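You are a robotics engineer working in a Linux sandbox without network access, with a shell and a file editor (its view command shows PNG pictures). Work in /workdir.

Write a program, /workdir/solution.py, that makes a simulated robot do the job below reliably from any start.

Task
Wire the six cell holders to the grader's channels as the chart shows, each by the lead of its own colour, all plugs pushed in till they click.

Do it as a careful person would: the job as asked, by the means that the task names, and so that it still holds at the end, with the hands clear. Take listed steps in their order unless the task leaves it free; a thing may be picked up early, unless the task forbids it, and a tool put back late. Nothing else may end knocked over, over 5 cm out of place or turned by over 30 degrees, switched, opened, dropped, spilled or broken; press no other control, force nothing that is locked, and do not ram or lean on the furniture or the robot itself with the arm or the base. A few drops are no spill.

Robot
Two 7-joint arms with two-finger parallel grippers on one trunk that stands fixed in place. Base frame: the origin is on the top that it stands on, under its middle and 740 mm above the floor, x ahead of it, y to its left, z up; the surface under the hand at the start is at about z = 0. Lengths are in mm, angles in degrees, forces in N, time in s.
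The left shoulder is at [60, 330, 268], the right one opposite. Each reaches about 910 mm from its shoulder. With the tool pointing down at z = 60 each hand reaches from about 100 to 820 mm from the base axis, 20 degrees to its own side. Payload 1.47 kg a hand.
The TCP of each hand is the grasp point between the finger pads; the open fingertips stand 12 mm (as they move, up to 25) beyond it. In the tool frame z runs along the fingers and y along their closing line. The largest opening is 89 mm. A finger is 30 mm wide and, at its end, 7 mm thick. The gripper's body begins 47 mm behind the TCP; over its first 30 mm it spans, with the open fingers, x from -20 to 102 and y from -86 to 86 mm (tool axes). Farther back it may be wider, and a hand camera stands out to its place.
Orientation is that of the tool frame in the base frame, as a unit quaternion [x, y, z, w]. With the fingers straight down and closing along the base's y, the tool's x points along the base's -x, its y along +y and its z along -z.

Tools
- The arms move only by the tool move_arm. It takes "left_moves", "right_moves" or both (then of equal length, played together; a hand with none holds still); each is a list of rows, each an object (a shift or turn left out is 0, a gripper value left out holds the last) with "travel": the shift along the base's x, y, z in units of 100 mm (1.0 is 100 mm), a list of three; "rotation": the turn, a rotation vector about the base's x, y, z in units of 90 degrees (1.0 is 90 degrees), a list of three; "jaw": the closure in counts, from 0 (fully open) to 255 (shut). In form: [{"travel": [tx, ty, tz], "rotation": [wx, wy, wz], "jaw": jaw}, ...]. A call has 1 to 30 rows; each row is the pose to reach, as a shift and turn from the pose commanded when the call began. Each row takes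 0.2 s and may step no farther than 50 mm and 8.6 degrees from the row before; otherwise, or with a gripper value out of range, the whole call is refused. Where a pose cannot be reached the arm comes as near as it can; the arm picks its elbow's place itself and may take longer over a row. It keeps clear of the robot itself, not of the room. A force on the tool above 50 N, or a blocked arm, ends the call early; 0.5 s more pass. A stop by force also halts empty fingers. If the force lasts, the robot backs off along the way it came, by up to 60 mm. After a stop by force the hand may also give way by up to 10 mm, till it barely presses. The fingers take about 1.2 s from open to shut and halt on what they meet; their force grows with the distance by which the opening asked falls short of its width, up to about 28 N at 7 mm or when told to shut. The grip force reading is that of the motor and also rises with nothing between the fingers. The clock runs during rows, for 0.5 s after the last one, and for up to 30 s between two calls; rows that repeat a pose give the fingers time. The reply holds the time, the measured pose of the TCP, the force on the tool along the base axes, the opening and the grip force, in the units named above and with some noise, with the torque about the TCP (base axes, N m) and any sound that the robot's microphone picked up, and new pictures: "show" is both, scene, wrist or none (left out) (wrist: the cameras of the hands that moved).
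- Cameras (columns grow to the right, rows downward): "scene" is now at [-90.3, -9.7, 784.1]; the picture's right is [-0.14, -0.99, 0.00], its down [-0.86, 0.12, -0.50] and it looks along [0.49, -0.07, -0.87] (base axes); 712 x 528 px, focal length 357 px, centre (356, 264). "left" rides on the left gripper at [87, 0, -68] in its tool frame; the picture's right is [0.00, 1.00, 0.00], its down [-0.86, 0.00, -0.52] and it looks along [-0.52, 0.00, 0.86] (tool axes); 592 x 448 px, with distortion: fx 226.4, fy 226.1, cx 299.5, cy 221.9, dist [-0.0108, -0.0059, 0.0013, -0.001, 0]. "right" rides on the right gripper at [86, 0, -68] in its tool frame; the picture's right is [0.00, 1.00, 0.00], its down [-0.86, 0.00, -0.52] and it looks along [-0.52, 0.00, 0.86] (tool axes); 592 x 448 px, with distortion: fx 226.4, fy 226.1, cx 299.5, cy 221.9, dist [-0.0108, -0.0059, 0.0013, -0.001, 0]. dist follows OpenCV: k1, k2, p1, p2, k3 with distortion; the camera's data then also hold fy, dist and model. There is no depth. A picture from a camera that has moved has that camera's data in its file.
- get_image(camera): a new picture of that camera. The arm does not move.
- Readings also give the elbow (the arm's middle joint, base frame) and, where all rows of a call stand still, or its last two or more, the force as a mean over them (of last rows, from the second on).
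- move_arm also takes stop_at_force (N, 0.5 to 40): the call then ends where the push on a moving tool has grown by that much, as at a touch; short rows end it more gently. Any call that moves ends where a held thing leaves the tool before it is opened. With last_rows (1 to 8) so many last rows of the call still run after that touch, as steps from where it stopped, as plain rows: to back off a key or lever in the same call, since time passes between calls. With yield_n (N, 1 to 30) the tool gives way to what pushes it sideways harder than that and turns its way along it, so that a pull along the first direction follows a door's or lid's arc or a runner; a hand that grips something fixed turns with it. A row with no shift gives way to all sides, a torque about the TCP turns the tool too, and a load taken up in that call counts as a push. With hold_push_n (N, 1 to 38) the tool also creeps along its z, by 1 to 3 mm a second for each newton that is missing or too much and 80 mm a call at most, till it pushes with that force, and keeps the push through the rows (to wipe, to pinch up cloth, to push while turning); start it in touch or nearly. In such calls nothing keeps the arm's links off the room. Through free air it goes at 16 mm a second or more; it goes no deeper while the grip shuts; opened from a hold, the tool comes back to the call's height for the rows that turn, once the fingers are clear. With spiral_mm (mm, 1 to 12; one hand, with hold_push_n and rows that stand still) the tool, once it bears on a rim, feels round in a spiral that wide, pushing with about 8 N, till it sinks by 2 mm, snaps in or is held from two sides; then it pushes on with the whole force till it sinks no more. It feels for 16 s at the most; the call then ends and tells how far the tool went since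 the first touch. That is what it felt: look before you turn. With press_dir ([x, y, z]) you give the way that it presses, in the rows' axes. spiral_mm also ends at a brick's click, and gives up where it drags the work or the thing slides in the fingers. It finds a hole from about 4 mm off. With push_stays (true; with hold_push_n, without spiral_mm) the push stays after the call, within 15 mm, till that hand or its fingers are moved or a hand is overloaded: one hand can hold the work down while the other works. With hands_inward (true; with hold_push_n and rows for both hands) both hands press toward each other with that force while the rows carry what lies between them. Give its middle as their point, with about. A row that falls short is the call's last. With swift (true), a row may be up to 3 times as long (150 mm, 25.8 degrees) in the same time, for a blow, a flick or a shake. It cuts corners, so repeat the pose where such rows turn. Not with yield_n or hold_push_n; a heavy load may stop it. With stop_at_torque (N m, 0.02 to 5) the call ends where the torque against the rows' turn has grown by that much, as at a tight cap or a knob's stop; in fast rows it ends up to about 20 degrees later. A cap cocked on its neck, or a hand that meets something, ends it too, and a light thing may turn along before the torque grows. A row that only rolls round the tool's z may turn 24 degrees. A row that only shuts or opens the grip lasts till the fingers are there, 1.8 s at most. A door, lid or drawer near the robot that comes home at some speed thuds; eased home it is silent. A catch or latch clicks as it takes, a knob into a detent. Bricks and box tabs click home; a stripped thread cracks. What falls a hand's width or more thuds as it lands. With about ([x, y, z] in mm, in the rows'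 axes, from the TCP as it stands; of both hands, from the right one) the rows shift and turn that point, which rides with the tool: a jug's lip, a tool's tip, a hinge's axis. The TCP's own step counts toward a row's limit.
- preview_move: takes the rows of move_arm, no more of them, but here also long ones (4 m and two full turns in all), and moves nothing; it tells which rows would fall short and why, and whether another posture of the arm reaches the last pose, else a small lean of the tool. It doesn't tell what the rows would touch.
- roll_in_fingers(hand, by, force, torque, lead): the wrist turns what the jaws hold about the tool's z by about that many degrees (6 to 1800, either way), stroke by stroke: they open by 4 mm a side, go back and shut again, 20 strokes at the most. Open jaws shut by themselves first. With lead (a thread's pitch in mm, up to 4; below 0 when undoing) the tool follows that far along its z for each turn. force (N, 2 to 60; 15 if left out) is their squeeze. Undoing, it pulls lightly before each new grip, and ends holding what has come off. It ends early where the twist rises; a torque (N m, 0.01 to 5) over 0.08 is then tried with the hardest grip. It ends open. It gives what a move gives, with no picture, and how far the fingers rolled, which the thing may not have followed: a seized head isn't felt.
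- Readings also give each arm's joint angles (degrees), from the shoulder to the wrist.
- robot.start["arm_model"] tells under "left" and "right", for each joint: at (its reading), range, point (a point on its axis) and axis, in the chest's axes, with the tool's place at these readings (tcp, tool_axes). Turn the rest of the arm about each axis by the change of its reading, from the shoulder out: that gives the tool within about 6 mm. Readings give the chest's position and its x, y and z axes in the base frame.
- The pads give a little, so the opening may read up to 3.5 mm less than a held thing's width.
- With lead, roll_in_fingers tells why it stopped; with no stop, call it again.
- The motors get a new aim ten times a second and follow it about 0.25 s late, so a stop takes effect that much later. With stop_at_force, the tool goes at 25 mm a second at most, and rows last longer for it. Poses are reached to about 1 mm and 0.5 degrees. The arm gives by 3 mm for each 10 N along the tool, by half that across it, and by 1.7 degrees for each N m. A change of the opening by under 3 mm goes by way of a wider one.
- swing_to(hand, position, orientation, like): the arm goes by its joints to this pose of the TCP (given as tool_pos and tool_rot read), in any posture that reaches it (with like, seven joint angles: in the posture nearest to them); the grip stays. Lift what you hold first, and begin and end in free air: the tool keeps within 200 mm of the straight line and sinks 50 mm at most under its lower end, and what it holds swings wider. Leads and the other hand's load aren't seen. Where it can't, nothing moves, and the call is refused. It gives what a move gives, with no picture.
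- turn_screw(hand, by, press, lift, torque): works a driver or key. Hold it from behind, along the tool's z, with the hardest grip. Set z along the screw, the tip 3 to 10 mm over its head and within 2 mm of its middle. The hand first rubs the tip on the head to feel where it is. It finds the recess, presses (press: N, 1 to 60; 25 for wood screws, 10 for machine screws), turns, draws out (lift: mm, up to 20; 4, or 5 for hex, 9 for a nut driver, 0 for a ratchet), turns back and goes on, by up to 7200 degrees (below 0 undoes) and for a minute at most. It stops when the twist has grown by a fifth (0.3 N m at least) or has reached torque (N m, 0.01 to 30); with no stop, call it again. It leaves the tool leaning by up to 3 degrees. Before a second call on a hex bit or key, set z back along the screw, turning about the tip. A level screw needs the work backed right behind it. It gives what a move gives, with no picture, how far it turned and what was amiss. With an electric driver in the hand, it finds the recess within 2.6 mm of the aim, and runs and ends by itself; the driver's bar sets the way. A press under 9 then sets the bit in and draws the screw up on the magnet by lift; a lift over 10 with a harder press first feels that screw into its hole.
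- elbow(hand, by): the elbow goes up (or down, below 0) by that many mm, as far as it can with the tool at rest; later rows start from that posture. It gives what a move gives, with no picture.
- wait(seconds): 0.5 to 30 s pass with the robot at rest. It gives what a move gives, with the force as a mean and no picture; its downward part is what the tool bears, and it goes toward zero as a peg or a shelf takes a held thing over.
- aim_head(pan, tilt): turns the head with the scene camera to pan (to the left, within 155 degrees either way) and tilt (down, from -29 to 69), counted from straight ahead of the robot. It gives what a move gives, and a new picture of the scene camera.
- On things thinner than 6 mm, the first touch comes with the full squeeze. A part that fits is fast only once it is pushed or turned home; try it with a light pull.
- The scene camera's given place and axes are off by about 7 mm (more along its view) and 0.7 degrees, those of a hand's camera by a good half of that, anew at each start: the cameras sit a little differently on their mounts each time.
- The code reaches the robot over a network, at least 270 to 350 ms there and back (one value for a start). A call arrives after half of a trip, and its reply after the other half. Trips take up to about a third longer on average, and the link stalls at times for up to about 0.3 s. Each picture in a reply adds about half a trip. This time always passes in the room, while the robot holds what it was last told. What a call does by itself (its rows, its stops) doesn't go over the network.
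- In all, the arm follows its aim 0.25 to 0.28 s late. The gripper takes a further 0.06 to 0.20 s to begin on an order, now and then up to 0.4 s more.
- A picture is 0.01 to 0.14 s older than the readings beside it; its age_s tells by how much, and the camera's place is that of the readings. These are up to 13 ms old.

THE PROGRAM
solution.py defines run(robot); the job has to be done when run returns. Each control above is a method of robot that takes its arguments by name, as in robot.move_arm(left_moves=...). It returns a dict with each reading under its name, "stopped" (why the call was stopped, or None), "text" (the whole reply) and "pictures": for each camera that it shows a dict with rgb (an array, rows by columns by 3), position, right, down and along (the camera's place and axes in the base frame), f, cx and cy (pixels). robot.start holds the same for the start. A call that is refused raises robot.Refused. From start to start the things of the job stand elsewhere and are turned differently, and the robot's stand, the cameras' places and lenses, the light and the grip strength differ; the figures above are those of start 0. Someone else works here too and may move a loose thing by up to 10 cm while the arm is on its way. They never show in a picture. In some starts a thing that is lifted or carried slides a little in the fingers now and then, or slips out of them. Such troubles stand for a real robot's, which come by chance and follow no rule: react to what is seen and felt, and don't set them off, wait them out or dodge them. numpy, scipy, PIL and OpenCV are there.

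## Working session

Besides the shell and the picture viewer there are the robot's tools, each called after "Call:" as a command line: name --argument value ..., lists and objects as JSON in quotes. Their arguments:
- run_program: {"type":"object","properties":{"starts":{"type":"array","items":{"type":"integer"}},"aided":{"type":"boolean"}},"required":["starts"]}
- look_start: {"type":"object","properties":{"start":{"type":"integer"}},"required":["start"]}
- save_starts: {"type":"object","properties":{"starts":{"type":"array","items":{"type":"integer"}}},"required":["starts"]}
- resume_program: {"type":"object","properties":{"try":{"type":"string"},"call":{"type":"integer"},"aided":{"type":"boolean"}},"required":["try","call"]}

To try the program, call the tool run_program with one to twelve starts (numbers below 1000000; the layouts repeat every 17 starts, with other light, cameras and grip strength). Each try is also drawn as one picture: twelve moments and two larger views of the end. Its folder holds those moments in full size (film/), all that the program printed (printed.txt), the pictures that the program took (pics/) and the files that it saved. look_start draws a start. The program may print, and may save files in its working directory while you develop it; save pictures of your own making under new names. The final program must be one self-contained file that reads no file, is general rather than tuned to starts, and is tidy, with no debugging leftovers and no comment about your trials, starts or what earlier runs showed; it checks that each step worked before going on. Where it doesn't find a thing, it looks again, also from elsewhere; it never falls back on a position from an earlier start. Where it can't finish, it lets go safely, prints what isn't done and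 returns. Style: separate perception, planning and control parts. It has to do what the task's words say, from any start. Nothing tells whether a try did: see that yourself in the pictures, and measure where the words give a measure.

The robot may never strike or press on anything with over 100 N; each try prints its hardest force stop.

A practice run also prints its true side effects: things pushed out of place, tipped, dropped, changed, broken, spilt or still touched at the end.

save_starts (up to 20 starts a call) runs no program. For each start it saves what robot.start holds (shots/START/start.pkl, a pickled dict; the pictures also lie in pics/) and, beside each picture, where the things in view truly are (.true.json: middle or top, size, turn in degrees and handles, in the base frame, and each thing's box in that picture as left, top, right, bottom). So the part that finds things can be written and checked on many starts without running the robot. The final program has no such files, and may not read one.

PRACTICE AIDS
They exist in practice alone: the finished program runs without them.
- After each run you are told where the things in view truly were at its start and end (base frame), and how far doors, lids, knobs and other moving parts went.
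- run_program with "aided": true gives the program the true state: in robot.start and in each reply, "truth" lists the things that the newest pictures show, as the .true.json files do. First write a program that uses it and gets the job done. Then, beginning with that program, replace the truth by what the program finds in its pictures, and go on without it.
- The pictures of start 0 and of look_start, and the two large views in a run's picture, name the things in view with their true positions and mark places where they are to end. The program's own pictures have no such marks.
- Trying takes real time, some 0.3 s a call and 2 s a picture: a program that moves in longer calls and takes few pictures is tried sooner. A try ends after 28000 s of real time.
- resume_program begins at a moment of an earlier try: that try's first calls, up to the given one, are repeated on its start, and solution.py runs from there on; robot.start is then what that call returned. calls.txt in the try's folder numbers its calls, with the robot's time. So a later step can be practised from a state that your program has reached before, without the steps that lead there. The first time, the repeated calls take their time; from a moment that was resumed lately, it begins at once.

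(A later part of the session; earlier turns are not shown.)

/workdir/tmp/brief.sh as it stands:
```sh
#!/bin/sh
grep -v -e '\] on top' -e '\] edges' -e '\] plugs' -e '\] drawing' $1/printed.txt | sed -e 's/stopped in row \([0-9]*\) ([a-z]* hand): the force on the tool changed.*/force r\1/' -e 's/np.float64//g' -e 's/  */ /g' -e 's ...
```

```bash
cd /workdir && ls runs/015_start7/pics; cat tmp/show.py; for s in 1 2; do echo == $s; tmp/brief.sh runs/015_start$s | grep -v -e 'held' -e 'gripped 1[23]' -e 'beside False covered False' -e STOPPED.force -e '\] scene' -e calibrated; done
```

```text
000_left.json
000_left.png
000_right.json
000_right.png
000_scene.json
000_scene.png
004_scene.json
004_scene.png
005_scene.json
005_scene.png
006_scene.json
006_scene.png
007_scene.json
007_scene.png
# show.py RUN out cols scale call...   (call numbers, or a log pattern with :from:to)
exec(open('/workdir/tmp/lib.py').read())
L=RunLog(sys.argv[1]); out,cols,sc=sys.argv[2],int(sys.argv[3]),float(sys.argv[4]); ns=[]
crop=os.environ.get('CROP')
for a in sys.argv[5:]:
    if a.isdigit(): ns.append(int(a))
    else:
        p,i,j=(a.split(':')+['0','999'])[:3]; ns+=[n for n,_ in L.lines(p)][int(i):int(j)]
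ims=[]
for n in ns:
    side,p=L.pic(n); im=p['rgb'] if side=='scene' else p['rgb'][::-1,::-1]
    im=cv2.resize(im,(592,448))
    if crop: x0,y0,x1,y1=map(int,crop.split(',')); im=im[y0:y1,x0:x1]
    im=cv2.resize(im,None,fx=sc,fy=sc,interpolation=cv2.INTER_CUBIC if sc>1 else cv2.INTER_AREA)
    cv2.putText(im,'%d %s'%(n,side),(4,16),0,0.55,(0,255,255),2); ims.append(im)
tile(ims,cols,out)
== 1
[19] task Pick yellow [ 401.5 -225.2 6.8] 75.0 right [-105. -0. 16.] 9 True cost 57.78
[25] gripped 14.3 [-0.8 0.2 0.8] [ 6.9 0.6 22. ]
[33] pushed [ 2.3 -0.7 1.9] ['snap'] 13.3
[37] task Pick yellow [ 362.6 -216.1 6.8] 78.0 right [-102. -0. 0.] 5 True cost 38.84
[50] pushed [ 1.3 -0.2 1.8] ['snap'] 12.9
[54] task Pick green [299.9 4.3 6.8] -54.0 right [-54. -0. 0.] 7 True cost 189.58
[55] close look [300.1 5.2 6.8] -57.0 0.99 0.57 beside True covered False
[65] pushed [-0. -0.7 0.1] ['snap'] 13.2
[68] task Pick green [343.9 5.1 6.8] -66.0 right [-246. -0. 0.] 10 True cost 32.81
[70] close look [344.7 5.4 6.8] -66.0 0.94 0.68 beside True covered False
[81] pushed [-0.4 -0.1 -0.8] ['snap'] 12.9
[85] task Draw red [370.2 -3.7 2.1] -88.33 right [-88.3 -0. 0. ] 92.0 None cost 205.34
[86] cable again 0.96 0.5 0.0
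[91] cable gripped 3.3 [-0.9 -0.4 0.2] [-0.5, -0.1, -0.2] goal [362.2 74.3 24.9] [364.6 -8.5 6.8]
[101] task Pick red [368.4 -27.1 6.8] -129.0 left [51. -0. 0.] 0 True cost -68.73
[114] pushed [ 0.8 -0.4 -0.5] ['snap'] 13.0
[118] task Draw red [344.1 5.8 2.1] -95.83 left [264.2 -0. 0. ] 92.0 None cost 91.57
[120] cable again 0.99 0.5 0.0
[123] cable gripped 3.7 [-0.3 -0.1 0.2] [-0.4, 0.0, -0.1] goal [349. 85.9 24.9] [340.6 3.5 6.8]
[134] task Pick red [357.7 1. 6.8] -138.0 right [-138. -0. 0.] 4 True cost -63.11
[148] pushed [ 0.7 0.1 -0. ] ['snap'] 13.2
[151] task Pick blue [215. -95.6 6.8] -117.0 right [-117. -0. -7.] 2 True cost 233.82
[162] pushed [ 0.4 -0.3 0.6] ['snap'] 13.4
[165] task Pick blue [185.1 -79.1 6.8] -108.0 right [-108. -0. 0.] 6 True cost 109.5
[176] pushed [-0.3 0. 0.5] ['snap'] 13.3
[179] task Draw white [ 295. -339. 2.1] 88.15 right [-271.8 -0. 0. ] 148.0 None cost 285.49
[181] cable again 0.78 1.0 0.0
[184] cable gripped 3.6 [ 0.1 -0.2 0.2] [0.4, 0.4, 2.7] goal [ 324.4 -525.6 24.9] [ 328.7 -392.5 6.8]
[195] task Pick white [ 338.6 -402.6 6.8] 117.0 right [-63. -0. 0.] 3 True cost -38.95
[209] pushed [-2. -0.8 -1.9] ['snap'] 12.9
[213] task Draw white [ 350.4 -252.7 2.1] -116.0 right [-116. -0. 0.] 140.0 None cost 165.92
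[214] cable again 0.98 14.0 18.0
[217] cable gripped 2.6 [ 0.8 -0. 0.1] [0.9, 0.3, 0.1] goal [166.2 -39.7 24.9] [ 148.6 -164.5 6.8]
[219] pull [0.6, 2.11, -1.73]
[219] SETBACK the lead is caught
[223] task Pick white [ 282. -204.2 6.8] 93.0 left [93. -0. 0.] 1 True cost 27.69
[225] close look [ 283.2 -204.2 6.8] 90.0 0.96 0.69 beside True covered True
[225] SETBACK a cable lies on the plug
[227] task Draw white [ 299.3 -334.7 2.1] 118.44 right [-241.6 -0. 0. ] 132.0 None cost 232.01
[230] cable again 0.45 7.0 30.0
[230] SETBACK the cable is no longer there
[233] task Pick white [ 282.2 -204.2 6.8] 90.0 left [90. -0. 0.] 1 True cost 277.41
[235] close look [ 282.7 -203.9 6.8] 90.0 0.95 0.72 beside True covered True
[247] pushed [ 2. -0.7 -0.8] ['snap'] 12.7
[250] task Pick purple [ 196.6 -273.4 6.8] 102.0 left [102. -0. 0.] 8 True cost 294.18
[255] SETBACK the left arm cannot get there
[256] task Pick purple [309.4 -96. 6.8] 126.0 right [-54. -0. 0.] 11 True cost 345.25
[258] close look [310.8 -99.5 6.8] 123.0 0.97 0.96 beside True covered True
[258] SETBACK a cable lies on the plug
[260] task Draw purple [ 353. -231.4 2.1] 103.16 right [-256.8 -0. 0. ] 148.0 None cost 340.24
[262] cable again 0.92 2.0 6.0
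[266] SETBACK something is under the fingers
[269] task Draw purple [ 349.1 -201.5 2.1] 91.83 right [-268.2 -0. 0. ] 116.0 None cost 269.05
[271] cable again 0.92 2.5 6.0
[275] cable gripped 3.2 [ 0.8 -0.1 3.2] [1.0, -2.1, 1.4] goal [ 330.9 -327.9 24.9] [ 316.6 -224.5 6.8]
[277] pull [1.37, -2.14, -1.55]
[277] SETBACK the lead is caught
[282] task Draw purple [ 307.8 -365.2 2.1] 178.17 right [-181.8 -0. 0. ] 164.0 None cost 372.23
[284] cable again 0.92 0.5 0.0
[288] cable gripped 4.0 [-1. -0.6 0.1] [-0.2, -0.2, 0.3] goal [ 392.2 -409.2 24.9] [ 244.7 -404.5 6.8]
[299] task Pick purple [ 229.6 -407.3 6.8] 165.0 right [-195. -0. 0.] 8 True cost 95.07
[305] SETBACK the right arm cannot get there
[306] STOPPED stopped in row 16 (right hand): the arm was blocked (arm near the robot's body)
[307] task Pick purple [ 229.3 -407.6 6.8] 165.0 right [-195. -0. 0.] 8 True cost 345.39
[313] SETBACK the right arm cannot get there
[315] task Draw purple [ 388.4 -269.7 2.1] 135.5 right [-224.5 -0. 0. ] 188.0 None cost 375.19
[317] cable again 0.97 15.0 -6.0
[317] SETBACK there is no room to draw the lead out
[320] task Pick purple [ 305.1 -106.5 6.8] 111.0 right [-69. -0. 0.] 11 True cost 449.53
[321] close look [ 306.8 -108.4 6.8] 114.0 0.97 0.96 beside True covered True
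[328] pull [0.36, 2.25, -0.72]
[331] SETBACK the lead is caught
[333] task Draw purple [ 316.7 -423.2 2.1] -176.17 right [-176.2 -0. 0. ] 92.0 None cost 460.3
[335] cable again 0.94 1.0 6.0
[339] cable gripped 3.0 [-0.9 -1.3 0.5] [-0.6, 0.5, -0.1] goal [ 398.3 -462.3 24.9] [ 316.7 -476.5 6.8]
Not done: the purple plug of channel 6, the purple plug of its holder (too many attempts were needed).
[349] END [0, 1, 2, 3, 4, 5, 6, 7, 9, 10] failed 11
real 1896 cpu 48 calls 349 clock 1049.1
== 2
[19] task Pick red [409.4 21.4 6. ] -105.0 left [ 75. -0. -19.] 0 True cost 51.53
[26] gripped 14.5 [-0.1 -1.2 1.6] [ 4.6 0.3 22.7]
[34] pushed [ 0.3 -0.3 -0.4] ['snap'] 13.8
[38] task Pick red [371.6 37.8 6. ] -99.0 right [-99. -0. 0.] 4 True cost -76.98
[53] pushed [ 0.1 -1.2 -0.3] ['snap'] 13.2
[56] task Pick yellow [ 397.9 -144.8 6. ] 111.0 right [-69. -0. 16.] 9 True cost 76.2
[57] close look [ 399.8 -144.6 6. ] 111.0 0.98 0.74 beside True covered False
[60] SETBACK something is under the fingers
[62] task Pick yellow [ 362.1 -160.8 6. ] 114.0 right [-66. -0. 0.] 9 True cost 102.4
[63] close look [ 363.4 -160.2 6. ] 114.0 0.98 0.66 beside True covered False
[76] pushed [ 2.8 -1.6 4.5] ['snap'] 12.6
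[80] task Draw yellow [ 389.9 -257.7 1.3] 9.83 right [-170.2 -0. 0. ] 140.0 None cost 52.52
[82] cable again 0.0 0.0 -30.0
[82] SETBACK the cable is no longer there
[85] task Draw yellow [ 346.9 -280.6 1.3] 37.33 right [-142.7 -0. 0. ] 188.0 None cost 125.2
[87] cable again 0.35 16.0 -12.0
[87] SETBACK the cable is no longer there
[89] task Pick white [331.6 -58.4 6. ] 126.0 left [126. -0. 0.] 3 True cost 146.12
[99] sits badly
[99] lay aside [334.1 -5.8 18.6]
[105] HEARD thud
[105] task Pick green [321.7 85.9 6. ] -90.0 right [-90. -0. 0.] 7 True cost 151.48
[107] close look [323.6 86.5 6. ] -87.0 0.93 0.57 beside True covered False
[118] pushed [-0.8 -0.7 1. ] ['thud', 'snap'] 13.5
[121] task Pick white [291.3 -78. 6. ] 90.0 left [90. -0. 0.] 3 True cost 168.24
[123] close look [293. -77.8 6. ] 90.0 0.96 0.46 beside True covered False
[131] sits badly
[131] lay aside [191.1 90.3 29.5]
[137] task Draw green [238.4 157.6 1.3] -88.81 right [-88.8 -0. 0. ] 84.0 None cost 172.32
[139] cable again 0.9 0.5 0.0
[143] cable gripped 3.8 [ 1. -0.2 1.6] [-0.4, -0.2, 0.1] goal [351. -2.3 24.1] [352.5 -77.8 6. ]
[153] task Draw yellow [ 392.1 -338.7 1.3] 73.83 right [-286.2 -0. 0. ] 196.0 None cost 176.76
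[155] cable again 1.0 0.5 0.0
[159] cable gripped 3.8 [-1.1 1. 1. ] [-1.0, -0.8, -0.4] goal [ 315.3 -475.3 24.1] [ 364.4 -305.8 6. ]
[170] task Pick yellow [ 390.9 -341.9 6. ] 48.0 right [-132. -0. 0.] 5 True cost -91.48
[182] pushed [ 0.9 -0.5 2.3] ['thud', 'snap'] 12.8
[186] task Pick green [ 377. -299. 6.] 171.0 right [-189. -0. 0.] 10 False cost 17.4
[188] SETBACK the plug is no longer there
[191] task Pick purple [ 248.9 -148.2 6. ] 120.0 right [-60. -0. 0.] 11 True cost 200.54
[192] close look [ 249.9 -147.9 6. ] 117.0 0.96 0.6 beside False covered True
[192] SETBACK a cable lies on the plug
[194] task Pick purple [ 213.6 -166.7 6. ] 120.0 right [-60. -0. 0.] 11 True cost 235.92
[208] pushed [ 2.5 -1.4 4. ] ['thud', 'snap'] 12.6
[212] task Draw purple [ 288.6 -232.6 1.3] 107.83 right [-252.2 -0. 0. ] 92.0 None cost 172.61
[214] cable again 0.91 0.0 0.0
[219] cable gripped 3.6 [0.9 1.1 1.2] [-0.7, -0.2, 0.6] goal [ 281.8 -324.6 24.1] [ 256.4 -245.8 6. ]
[230] task Pick purple [ 246.6 -241.3 6. ] 117.0 left [117. -0. 0.] 8 True cost 51.5
[245] pushed [ 0.5 -1.8 -0.2] ['thud', 'snap'] 12.7
[248] task Pick blue [255.4 -12.2 6. ] 174.0 left [174. -0. 0.] 6 True cost 204.13
[250] close look [256.2 -13.2 6. ] 174.0 0.99 0.61 beside True covered True
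[250] SETBACK a cable lies on the plug
[253] task Pick green [ 378.2 -300.6 6. ] 171.0 right [-189. -0. 0.] 10 False cost 266.23
[255] SETBACK the plug is no longer there
[258] task Pick white [200. 96. 6.] 45.0 left [45. -0. 0.] 1 True cost 274.63
[273] pushed [ 1.6 -1. -0.7] ['thud', 'snap'] 12.7
[276] task Pick white [154.6 -6.4 6. ] -159.0 right [-159. -0. 0.] 3 True cost 140.01
[290] pushed [ 1.6 -0.2 -1.1] ['thud', 'snap'] 12.7
[293] task Draw blue [337.9 -23.2 1.3] 166.83 right [-193.2 -0. 0. ] 84.0 None cost 306.22
[295] cable again 1.0 2.5 -18.0
[300] cable gripped 3.3 [-0.2 0.1 0.7] [0.1, 0.5, -0.5] goal [261.3 39.1 24.1] [196.6 78.2 6. ]
[311] task Draw blue [285.8 23.3 1.3] 118.65 left [118.6 -0. 0. ] 116.0 None cost 291.34
[313] cable again 0.97 1.0 18.0
[318] cable gripped 3.6 [ 0.4 -0.5 1. ] [0.2, 0.2, 0.5] goal [236.5 -29.4 24.1] [160.6 42.3 6. ]
[322] pull [0.75, -0.81, -1.58]
[330] task Pick blue [172.1 69.8 6. ] 177.0 left [177. -0. 0.] 6 True cost 122.49
[345] pushed [ 0.4 -1.4 0.2] ['thud', 'snap'] 13.2
[348] task Pick blue [156.2 64. 6. ] 150.0 left [150. -0. 0.] 2 True cost 138.37
[362] pushed [ 1.2 -0.6 -0.9] ['thud', 'snap'] 13.3
[365] task Draw green [ 288.1 -228.7 1.3] 5.0 right [ 5. -0. 0.] 164.0 None cost 147.8
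[367] cable again 0.0 0.0 -30.0
[367] SETBACK the cable is no longer there
Not done: the green plug of its holder (too many attempts were needed).
[369] END [0, 1, 2, 3, 4, 5, 6, 7, 8, 9, 11] failed 8
real 1979 cpu 65 calls 369 clock 1092.6
```

View /workdir/runs/015_start7/film.png

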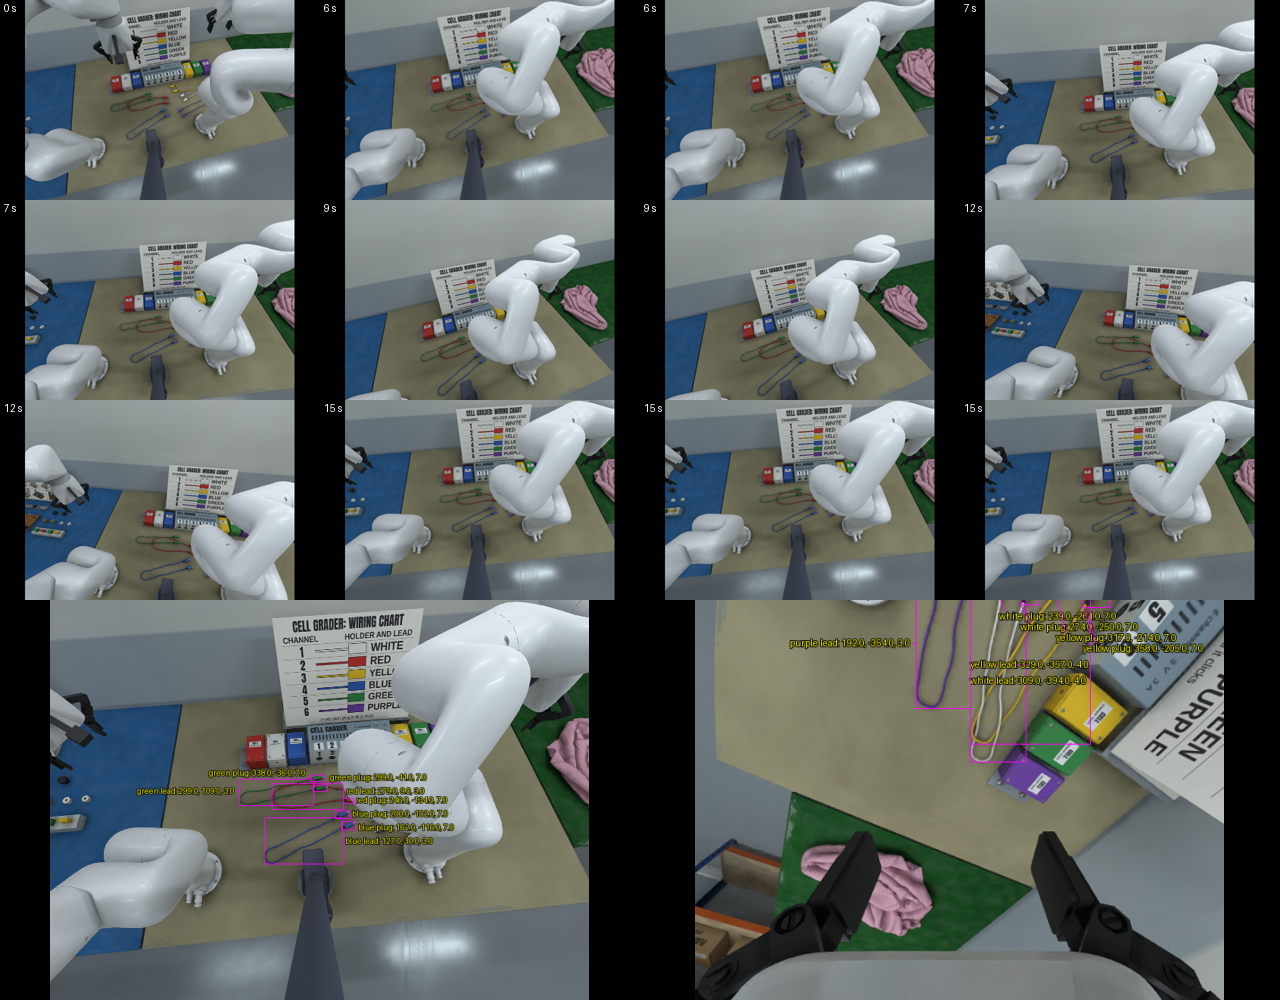

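```bash
cd /workdir && for s in 4 5 6 8; do echo == $s; W=110 tmp/brief.sh runs/015_start$s | grep -v -e 'held' -e 'gripped 1[23]' -e 'close look' -e STOPPED.force -e '\] scene' -e calibrated -e 'cable again' -e 'cable gripped' | sed -e 's/task //' -e 's/True cost//' -e 's/None cost//' ; done
```

```text
== 4
[19] Pick yellow [ 368.3 -263.1 7.3] 75.0 right [-105. -0. 22.] 9  45.22
[25] gripped 14.3 [-0.2 -0.8 0.8] [ 7. -0.9 23.1]
[28] sits badly
[28] lay aside [ 188. -514.6 31.7]
[35] Pick red [ 299.3 -155. 7.3] -99.0 right [-99. -0. 0.] 0  96.1
[47] pushed [-1.7 0.4 1.3] ['snap'] 13.1
[50] Pick red [ 259.9 -149.1 7.3] -102.0 right [-102. -0. 0.] 4  25.54
[64] pushed [-1.8 -0.1 0.5] ['snap'] 12.7
[67] Pick green [259.6 -60.5 7.3] -48.0 right [-48. -0. 0.] 7  135.92
[79] pushed [ 0.1 -0.4 0.5] ['snap'] 12.7
[82] Draw green [213.9 -40.7 2.6] 9.67 left [ 9.7 -0. 0. ] 84.0  104.44
[99] Pick green [291.7 -94.5 7.3] -27.0 right [-207. -0. 0.] 10  23.97
[106] gripped 17.0 [-0.2 -0.3 0.1] [ 6.6 -0.5 19.6]
[106] SETBACK the fingers did not close on the plug alone
[110] Draw green [197.8 -78.6 2.6] 5.5 left [ 5.5 -0. 0. ] 100.0  187.0
[127] Pick green [ 320.6 -129.8 7.3] 15.0 right [-165. -0. 0.] 10  -19.54
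[140] pushed [ 0.6 -0.5 0.5] ['snap'] 13.1
[144] Pick yellow [ 196.1 -506.9 7.3] 21.0 right [-159. -0. 0.] 9  218.94
[154] lay aside [ 284.8 -190.7 30.1]
[161] Pick yellow [ 312.9 -254.1 7.3] 45.0 right [-135. -0. 0.] 9  102.37
[166] SETBACK something is under the fingers
[168] Pick yellow [ 292.4 -190.2 7.3] -12.0 left [-12. -0. 0.] 5  133.74
[183] pushed [ 0.7 -0.6 -0.2] ['snap'] 13.3
[186] Draw yellow [ 196.8 -340.3 2.6] 62.95 left [62.9 -0. 0. ] 148.0  169.97
[191] SETBACK the grasp is out of reach
[193] Pick blue [ 160.1 -132.8 7.3] -102.0 right [-102. -0. 0.] 2  235.3
[207] pushed [-1.9 0.4 0.6] ['snap'] 12.9
[210] Pick blue [ 123.5 -122.6 7.3] -105.0 right [-105. -0. 0.] 6  121.96
[221] pushed [-0.9 -0.4 0.4] ['snap'] 12.8
[224] Pick yellow [ 315.3 -254.2 7.3] 42.0 right [-138. -0. 0.] 9  200.04
[230] SETBACK something is under the fingers
[233] Draw yellow [ 286.5 -367.5 2.6] -144.64 right [-144.6 -0. 0. ] 268.0  274.6
[235] SETBACK there is no room to draw the lead out
[237] Pick purple [ 183.3 -200.8 7.3] 129.0 left [129. -0. 0.] 8  303.37
[250] pushed [-0.8 -1.1 0.7] ['snap'] 13.0
[253] Draw yellow [ 306.1 -328.4 2.6] 92.0 right [-268. -0. 0.] 92.0  242.84
[262] pull [0.62, 2.14, -1.94]
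[262] SETBACK the lead is caught
[267] Draw purple [ 197.2 -300.2 2.6] 124.17 left [124.2 -0. 0. ] 100.0  265.4
[273] SETBACK the grasp is out of reach
[275] Pick purple [ 146.8 -214.4 7.3] 120.0 left [120. -0. 12.] 11 False cost 284.48
[281] gripped 14.0 [ 2.2 -0.3 0.6] [-7.6 1.6 20.4]
[281] lay aside [ 223.7 -202.6 27.7]
[288] Pick purple [ 234.3 -196. 7.3] 6.0 right [-174. -0. 0.] 11  16.09
[302] pushed [0.3 0.1 0.5] ['snap'] 12.6
[306] Draw yellow [ 312.3 -353.9 2.6] -120.04 right [-120. -0. 0.] 276.0  296.69
[313] pull [0.28, 1.67, -1.42]
[313] SETBACK the lead is caught
[317] Draw white [ 266.8 -311.2 2.6] 74.83 right [-285.2 -0. 0. ] 60.0  407.26
[319] SETBACK the cable is no longer there
[322] Draw white [ 262.6 -326.9 2.6] 77.0 right [-283. -0. 0.] 68.0  401.88
[324] SETBACK the cable is no longer there
[327] Draw yellow [ 317.3 -303.7 2.6] 87.49 right [-272.5 -0. 0. ] 60.0  387.52
[333] SETBACK something is under the fingers
[336] Draw yellow [ 262. -357. 2.6] -108.9 right [-108.9 -0. 0. ] 196.0  472.03
[337] SETBACK there is no room to draw the lead out
Not done: the white plug of its holder, the white plug of channel 1, the yellow plug of its holder (too many a
[339] END [0, 2, 4, 5, 6, 7, 8, 10, 11] failed 12
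real 1708 cpu 82 calls 339 clock 1017.5
== 5
[19] Pick red [414.9 -48.1 7.2] -99.0 left [ 81. -0. -22.] 0  48.59
[24] gripped 14.5 [ 0.1 -0.4 0.5] [ 5.9 -0.3 22.7]
[30] pushed [1. 0.1 1.4] ['snap'] 13.3
[34] Pick red [374.4 -40.9 7.2] -99.0 right [-99. -0. 0.] 4  -64.47
[46] pushed [-1.4 -0.4 0.9] ['snap'] 13.0
[49] Pick yellow [ 390.5 -197.9 7.2] 78.0 right [-102. -0. 0.] 9  59.71
[62] pushed [ 2.1 -0.3 1.2] ['snap'] 13.0
[66] Pick yellow [ 351.4 -190.1 7.2] 78.0 left [78. -0. 0.] 5  -55.89
[81] pushed [-1.1 -0.3 0.3] ['snap'] 13.1
[84] Pick green [303.9 73.2 7.2] -99.0 right [-99. -0. 0.] 7  221.45
[95] pushed [-2.2 -0.1 1.1] ['snap'] 13.3
[98] Draw green [385.8 145.2 2.5] -80.98 left [279. -0. 0.] 92.0  63.02
[101] SETBACK there is no room to draw the lead out
[104] Draw green [382.1 114.2 2.5] -110.17 left [249.8 -0. 0. ] 60.0  159.45
[120] Pick green [ 328.4 -193.3 7.2] -126.0 right [-126. -0. 0.] 10 False cost 66.78
[126] lay aside [ 359.3 -162.7 26.8]
[133] HEARD thud
[133] Pick green [ 334.8 -153.9 7.2] -129.0 right [-129. -0. 0.] 10 False cost 60.36
[134] SETBACK the plug is no longer there
[136] Pick blue [195.5 44.7 7.2] -120.0 right [-120. -0. 0.] 2  249.84
[149] pushed [-0.9 -0.5 0.4] ['thud', 'snap'] 13.4
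[152] Draw blue [336. 55.4 2.5] -118.17 left [241.8 -0. 0. ] 68.0  165.91
[157] SETBACK something is under the fingers
[160] Pick blue [290. 5.2 7.2] -138.0 right [-138. -0. 0.] 6  210.37
[162] SETBACK a cable lies on the plug
[164] Draw blue [354.3 118.9 2.5] -96.83 left [263.2 -0. 0. ] 132.0  235.61
[170] SETBACK something is under the fingers
[173] Pick white [224.8 -50. 7.2] 90.0 left [90. -0. 0.] 3  280.71
[185] pushed [-0.5 -0.7 1.4] ['thud', 'snap'] 12.9
[188] Pick white [264.3 -50.4 7.2] 96.0 left [96. -0. 0.] 1  70.83
[197] sits badly
[197] lay aside [274.7 101.3 30.1]
[203] Pick white [286.2 105.1 7.2] 6.0 left [ 6. -0. 0.] 1  9.2
[215] pushed [ 0.6 -0.5 -0.1] ['thud', 'snap'] 12.7
[218] Pick purple [ 225.5 -183.8 7.2] 75.0 right [-105. -0. 0.] 11  224.64
[232] pushed [ 1.5 -0.1 0.3] ['thud', 'snap'] 12.9
[236] Draw purple [ 245.4 -278.6 2.5] 78.5 right [-281.5 -0. 0. ] 92.0  181.31
[241] SETBACK the grasp is out of reach
[244] Draw purple [ 237.2 -310.2 2.5] 81.16 left [81.2 -0. 0. ] 124.0  253.88
[250] SETBACK the left arm cannot get there
[251] Pick purple [ 258.5 -185.8 7.2] 81.0 left [81. -0. 0.] 8  264.97
[265] pushed [-0.5 -0.5 0.3] ['thud', 'snap'] 13.2
[268] Draw blue [307.5 197.7 2.5] -93.99 left [266. -0. 0.] 236.0  296.73
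[276] pull [1.45, -0.95, -1.24]
[276] SETBACK the lead is caught
[281] Draw green [340.8 -70.7 2.5] -65.17 right [-65.2 -0. 0. ] 108.0  239.9
[288] pull [2.62, -1.36, -1.67]
[288] SETBACK the lead is caught
[292] Pick green [ 358.5 -134.5 7.2] -138.0 right [-138. -0. 0.] 10 False cost 51.68
[294] SETBACK the plug is no longer there
[296] Pick green [ 358.1 -134.9 7.2] -138.0 right [-138. -0. 0.] 10 False cost 302.15
[298] SETBACK the plug is no longer there
[300] Draw blue [298.9 225.7 2.5] -111.67 left [248.3 -0. 0. ] 252.0  357.75
[310] pull [1.27, -1.14, -1.36]
[310] SETBACK the lead is caught
[315] Draw green [394.3 -78.5 2.5] -148.0 right [-148. -0. 0.] 68.0  323.58
[317] SETBACK the cable is no longer there
Not done: the blue plug of channel 4, the green plug of its holder (too many attempts were needed).
[319] END [0, 1, 2, 3, 4, 5, 7, 8, 9, 11] failed 13
real 1640 cpu 61 calls 319 clock 975.4
== 6
[19] Pick yellow [ 402.1 -133.3 6.4] 90.0 right [-90. -0. 16.] 9  57.89
[25] gripped 14.5 [-1.2 0.7 1.2] [ 5.9 0.4 21.9]
[33] pushed [1. 0.1 0.7] ['snap'] 13.2
[37] Pick yellow [ 362.3 -133. 6.4] 90.0 left [90. -0. 0.] 5  -22.77
[50] pushed [-0.2 -0.1 0.6] ['snap'] 13.3
[53] Pick green [306.6 30.3 6.4] -60.0 right [-60. -0. 0.] 7  190.4
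[55] SETBACK a cable lies on the plug
[57] Pick blue [236.1 8. 6.4] -108.0 right [-108. -0. 0.] 2  209.24
[68] pushed [-0.2 0.4 0.6] ['snap'] 12.8
[71] Pick blue [200. 23.3 6.4] -117.0 right [-117. -0. 0.] 6  190.32
[83] pushed [ 1.2 0.6 -0.2] ['snap'] 13.0
[86] Pick purple [ 215.4 -142.6 6.4] 120.0 right [-60. -0. 0.] 11  249.93
[96] pushed [-0.3 0.4 -1.3] ['snap'] 12.8
[100] Pick purple [ 175.9 -151.2 6.4] 117.0 left [117. -0. 0.] 8  152.06
[114] pushed [ 0.6 -0.8 1.4] ['snap'] 13.2
[117] Draw red [376.3 69. 1.7] -102.5 left [257.5 -0. 0. ] 132.0  261.01
[134] Pick red [357. 172.5 6.4] -75.0 left [105. -0. 0.] 0  -56.72
[146] pushed [0.5 0.2 1.5] ['snap'] 12.9
[150] Pick red [319.7 167.4 6.4] -75.0 right [-75. -0. 0.] 4  48.69
[163] pushed [0.2 0.5 0.5] ['snap'] 13.0
[166] Draw white [ 320.3 -222. 1.7] 86.67 right [-273.3 -0. 0. ] 68.0  269.73
[171] SETBACK something is under the fingers
[174] Draw white [ 312.1 -307.9 1.7] 95.0 right [-265. -0. 0.] 156.0  208.02
[187] SETBACK the lead is caught
[191] Pick white [ 266.6 -321.9 6.4] 171.0 right [-189. -0. 0.] 1  99.34
[195] SETBACK the plug is no longer there
[198] Draw green [238.4 187.8 1.7] -48.17 right [-48.2 -0. 0. ] 188.0  292.15
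[205] pull [2.71, -0.42, -1.36]
[205] SETBACK the lead is caught
[209] HEARD pop
[210] Draw green [241.6 214.2 1.7] -50.0 right [-50. -0. 0.] 196.0  205.53
[226] gap 0 -2.75 0.5 0.16 0.0 2.04
[226] gap 1 -2.75 2.5 0.21 0.0 3.14
[226] gap 2 0.75 -2.0 1.0 0.89 22.53
[226] gap 3 -3.0 -2.0 0.03 0.0 2.13
[228] gap 4 2.75 1.5 1.0 0.89 23.07
[228] gap 5 1.0 0.0 1.0 0.93 26.6
[228] gap 6 1.0 0.0 1.0 0.94 22.84
[228] gap 7 -1.5 1.5 0.0 0.0 3.35
[231] gap 8 -0.75 -1.5 1.0 0.98 20.89
[231] gap 9 -0.75 0.5 0.95 0.95 25.98
[231] gap 10 -3.0 2.5 0.06 0.0 2.95
[231] gap 11 -1.0 1.5 1.0 1.0 21.35
[239] pressed 0 0.0 0.2 [0.3 0.5 0. ] []
[247] pressed 4 2.75 12.7 [ 0.4 0.3 -0.2] []
[250] Draw red [244.5 94.2 1.7] 16.83 right [16.8 -0. 0. ] 140.0  114.27
[266] Pick red [269.9 38.7 6.4] 42.0 left [222. -0. 0.] 0  70.36
[269] SETBACK a cable lies on the plug
[272] Pick green [327.9 73.9 6.4] -96.0 right [-96. -0. 0.] 7  157.42
[285] pushed [-0.3 0.7 -0.7] ['snap'] 13.1
[288] Draw green [362.6 121.9 1.7] -14.5 left [-14.5 -0. 0. ] 196.0  127.87
[290] SETBACK there is no room to draw the lead out
[292] Draw green [337.3 126.2 1.7] 1.5 left [ 1.5 -0. 0. ] 220.0  195.41
[299] pull [0.96, -1.82, -2.05]
[299] SETBACK the lead is caught
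[304] Draw green [377.1 153.8 1.7] 9.01 left [ 9. -0. 0.] 204.0  241.53
[305] SETBACK the cable is no longer there
[307] Draw red [165.2 -10.1 1.7] 34.04 left [34. -0. 0.] 124.0  243.41
[322] Pick red [211.8 -28. 6.4] 72.0 right [-108. -0. 0.] 0  117.5
[336] pushed [-1.9 0.6 -6.7] ['snap'] 12.8
[340] Pick white [ 271.4 -155.3 6.4] 90.0 left [90. -0. 0.] 3  282.52
[345] SETBACK something is under the fingers
[347] Pick white [ 266.2 -319.5 6.4] 177.0 right [-183. -0. 0.] 3  304.89
[361] pushed [ 2.7 -0.1 -4.2] [] 13.2
[370] pushed [ 4.9 1.2 -2. ] [] 13.2
[371] lay aside [239.8 -7.4 29.2]
[378] Pick white [240.8 -9.4 6.4] 0.0 left [ 0. -0. 0.] 1  54.5
[391] pushed [ 1.1 0.1 -1. ] ['snap'] 12.8
Not done: the blue plug of its holder, the white plug of channel 1, the yellow plug of channel 3, the blue plu
[394] END [0, 1, 2, 4, 5, 6, 7, 8, 9, 11] failed 10
real 2265 cpu 62 calls 394 clock 1203.3
== 8
[19] Pick yellow [ 394.7 -123.2 7. ] 78.0 right [-102. -0. 12.] 9  62.8
[23] gripped 14.1 [-0.3 -0. 1.1] [ 6.6 0.2 21.2]
[31] pushed [ 2.3 -1. 3. ] ['snap'] 13.2
[35] Pick yellow [ 354.8 -119.4 7. ] 81.0 left [81. -0. 7.] 5  49.47
[49] pushed [ 0.6 -0.9 0.3] ['snap'] 13.1
[52] Pick green [349.6 118.5 7. ] -105.0 right [-105. -0. 0.] 7  151.13
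[67] pushed [-1.7 -0.6 1.1] ['snap'] 13.4
[70] Pick blue [293.3 -43.1 7. ] -99.0 right [-99. -0. 0.] 2  158.45
[83] pushed [-2.1 0.1 1.4] ['snap'] 13.1
[86] Pick blue [254. -36.7 7. ] -99.0 right [-99. -0. 0.] 6  110.65
[98] pushed [-2. -0.7 1.6] ['snap'] 13.3
[101] Pick white [ 323.9 -152.4 7. ] 87.0 left [87. -0. 0.] 3  121.31
[115] pushed [ 0.2 -0.7 -0.1] ['snap'] 12.9
[118] Draw green [295.3 185.8 2.3] -165.96 left [194. -0. 0.] 92.0  182.14
[135] Pick green [250.6 169.9 7. ] -150.0 right [-150. -0. 0.] 10 False cost 168.05
[141] lay aside [238.6 -53.9 27.7]
[148] Pick green [246.9 -52.4 7. ] 0.0 right [-180. -0. 0.] 10  93.51
[163] pushed [-0.8 -0.8 -0.3] ['snap'] 12.8
[167] Pick white [ 278.3 -147.1 7. ] 63.0 left [63. -0. 0.] 1  56.91
[182] pushed [ 0.5 -0.6 -0.4] ['snap'] 12.8
[185] Draw red [372.6 150.5 2.3] -95.83 left [264.2 -0. 0. ] 188.0  255.35
[202] Pick red [320.8 81.1 7. ] -141.0 left [39. -0. 0.] 0  -20.24
[214] pushed [-2.9 -0.7 -2.2] ['snap'] 12.7
[218] Draw red [354.9 93.5 2.3] -72.17 left [107.8 -0. 0. ] 100.0  53.41
[233] Pick red [331.5 86.8 7. ] -24.0 left [-24. -0. 0.] 4  -35.99
[247] pushed [ 0.6 -1.2 -0. ] ['snap'] 13.1
[250] Draw purple [ 239.3 -281.4 2.3] 103.33 left [103.3 -0. 0. ] 92.0  360.95
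[269] SETBACK the left arm cannot get there
[274] SETBACK the left arm cannot get there
[280] SETBACK the left arm cannot get there
[285] SETBACK the left arm cannot get there
[290] SETBACK the left arm cannot get there
[295] SETBACK the left arm cannot get there
[300] SETBACK the left arm cannot get there
[305] SETBACK the left arm cannot get there
[310] SETBACK the left arm cannot get there
[315] SETBACK the left arm cannot get there
[320] Pick purple [ 188.1 -208.1 7. ] 102.0 left [102. -0. 0.] 8  140.91
[331] pushed [ 3.1 -0.9 -0.5] ['snap'] 13.2
Not done: the purple plug of its holder (too many attempts were needed).
[334] END [0, 1, 2, 3, 4, 5, 6, 7, 8, 9, 10] failed 0
real 1615 cpu 38 calls 334 clock 888.9
```

```bash
cd /workdir && CROP=40,110,560,440 python tmp/show.py runs/015_start0 tmp/a.png 4 0.95 plugs:0:24
```

```text
(no output)
```

View /workdir/tmp/a.png

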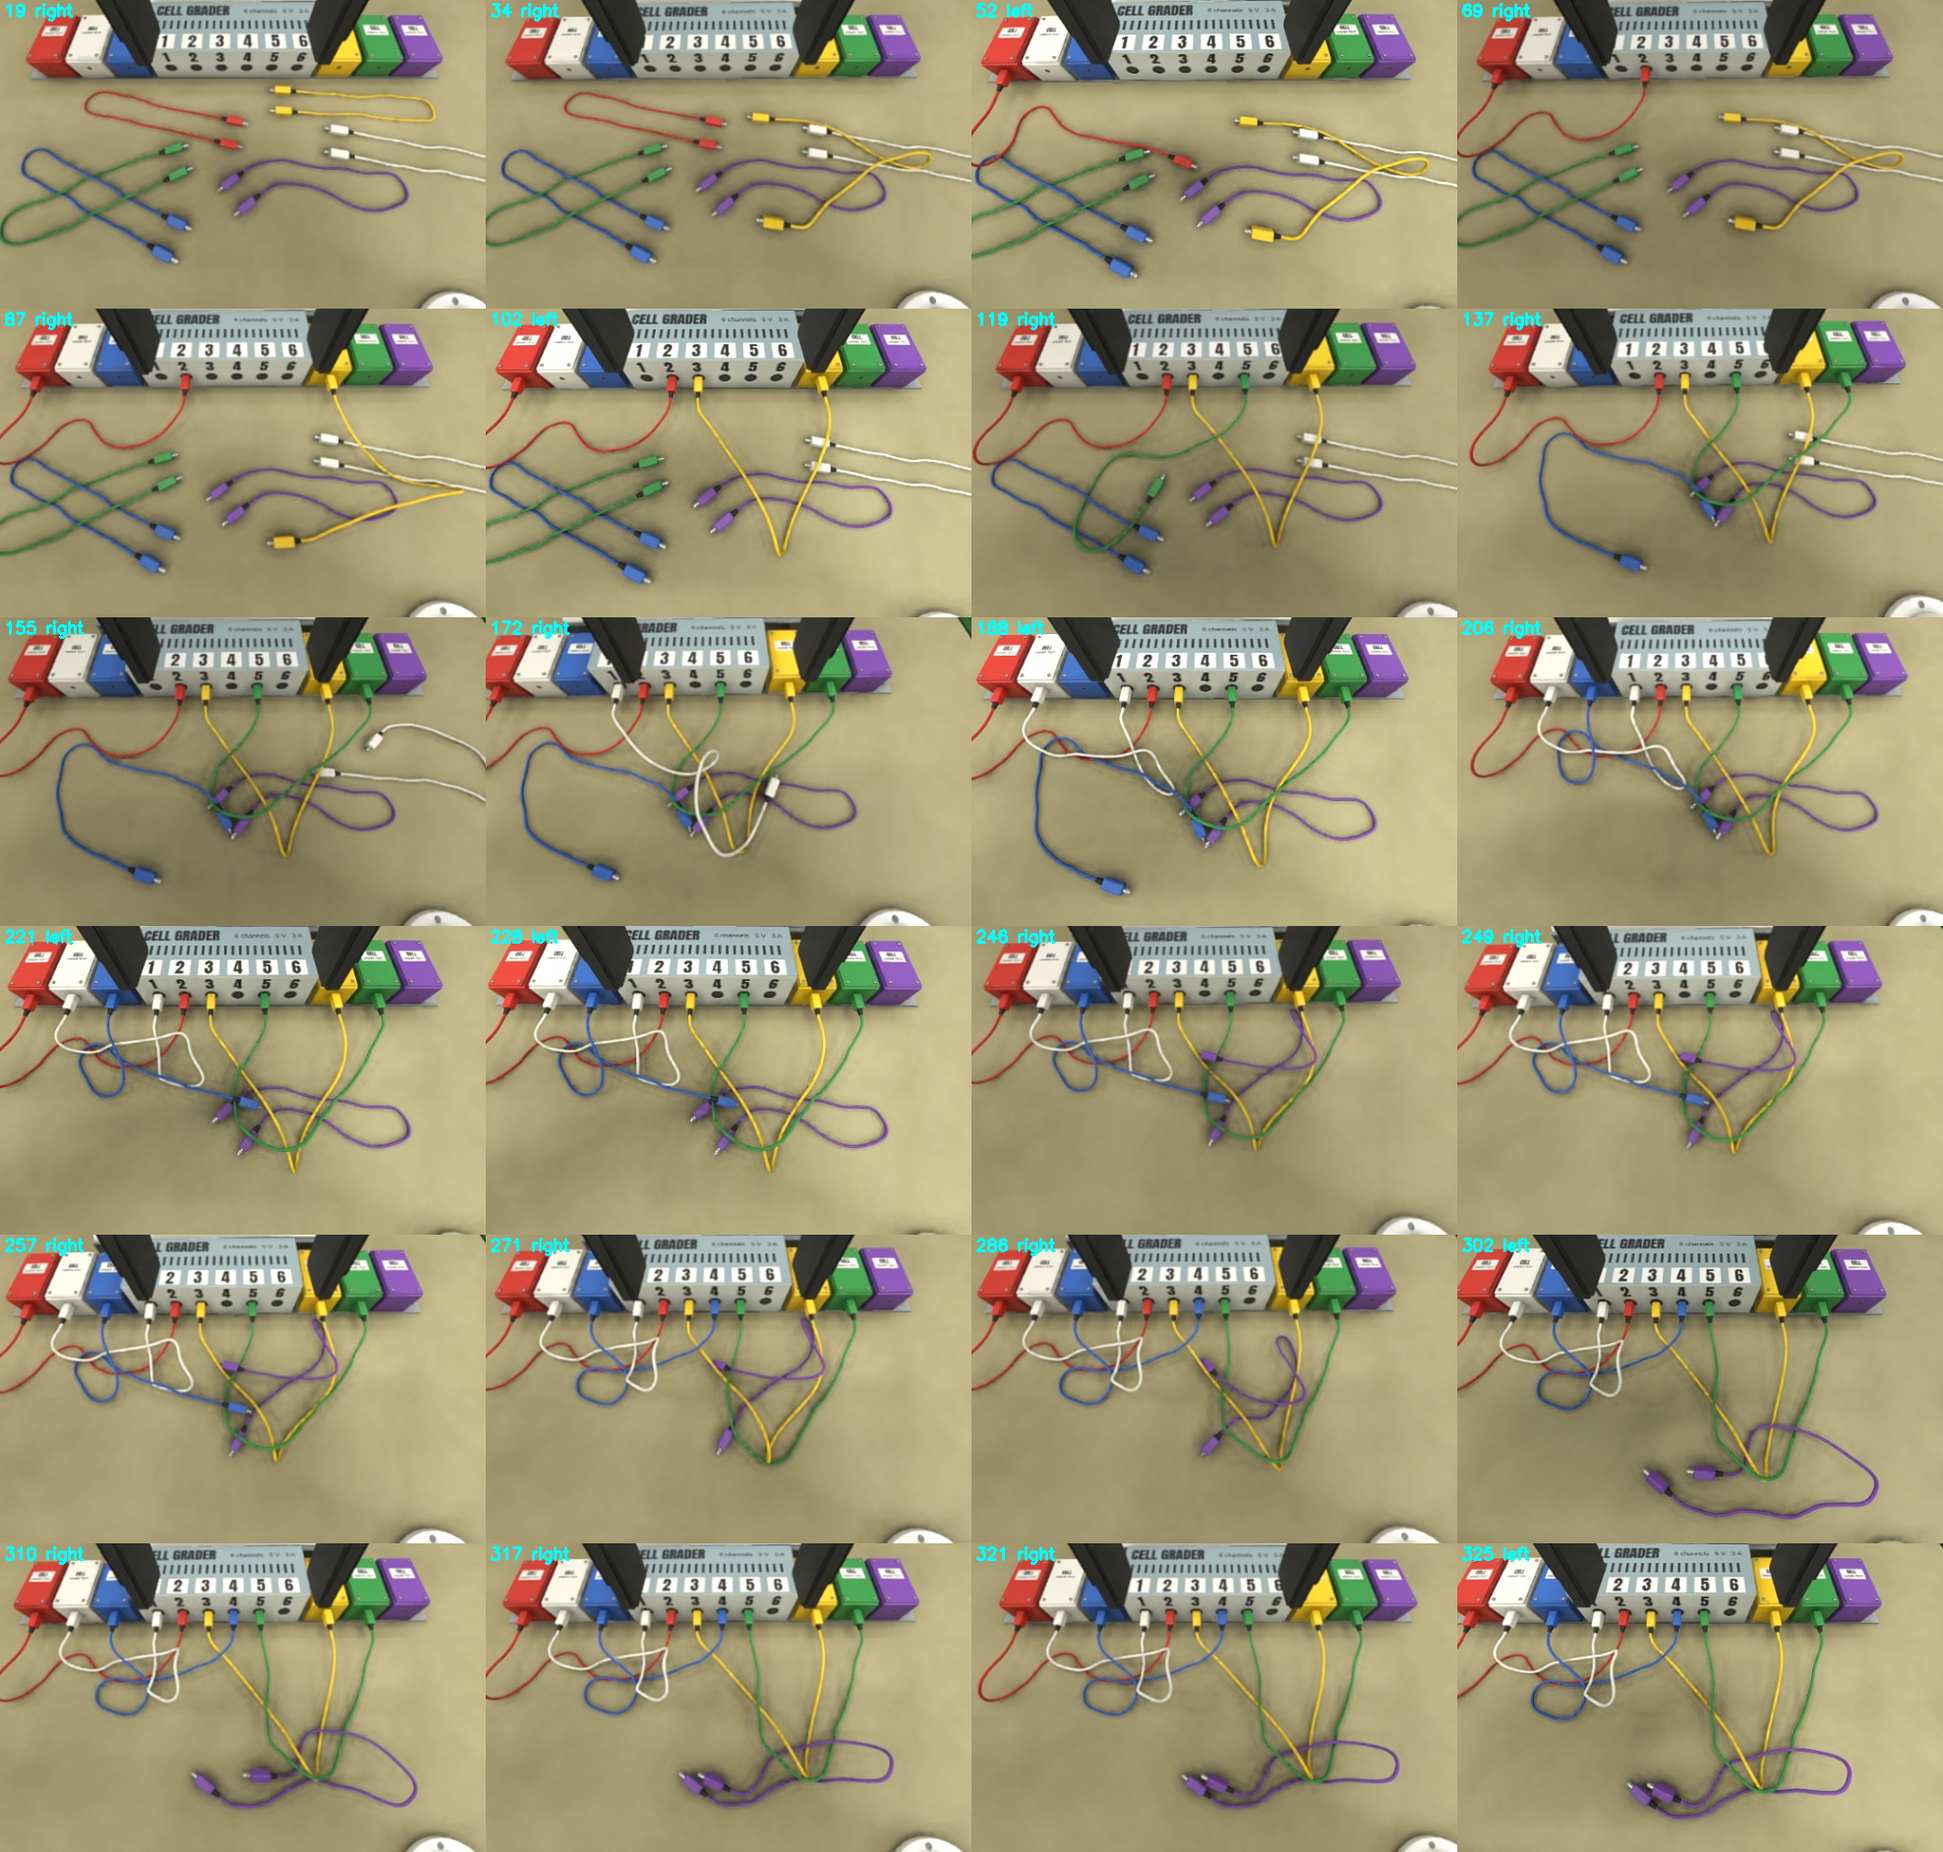

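```bash
cd /workdir && CROP=20,130,590,430 python tmp/show.py runs/015_start5 tmp/a.png 4 0.85 plugs:0:12 plugs:17:21; CROP=20,130,590,430 python tmp/show.py runs/015_start4 tmp/b.png 4 0.85 plugs:0:10 plugs:18:20; python -c "import mujoco" 
```

```text
(no output)
```

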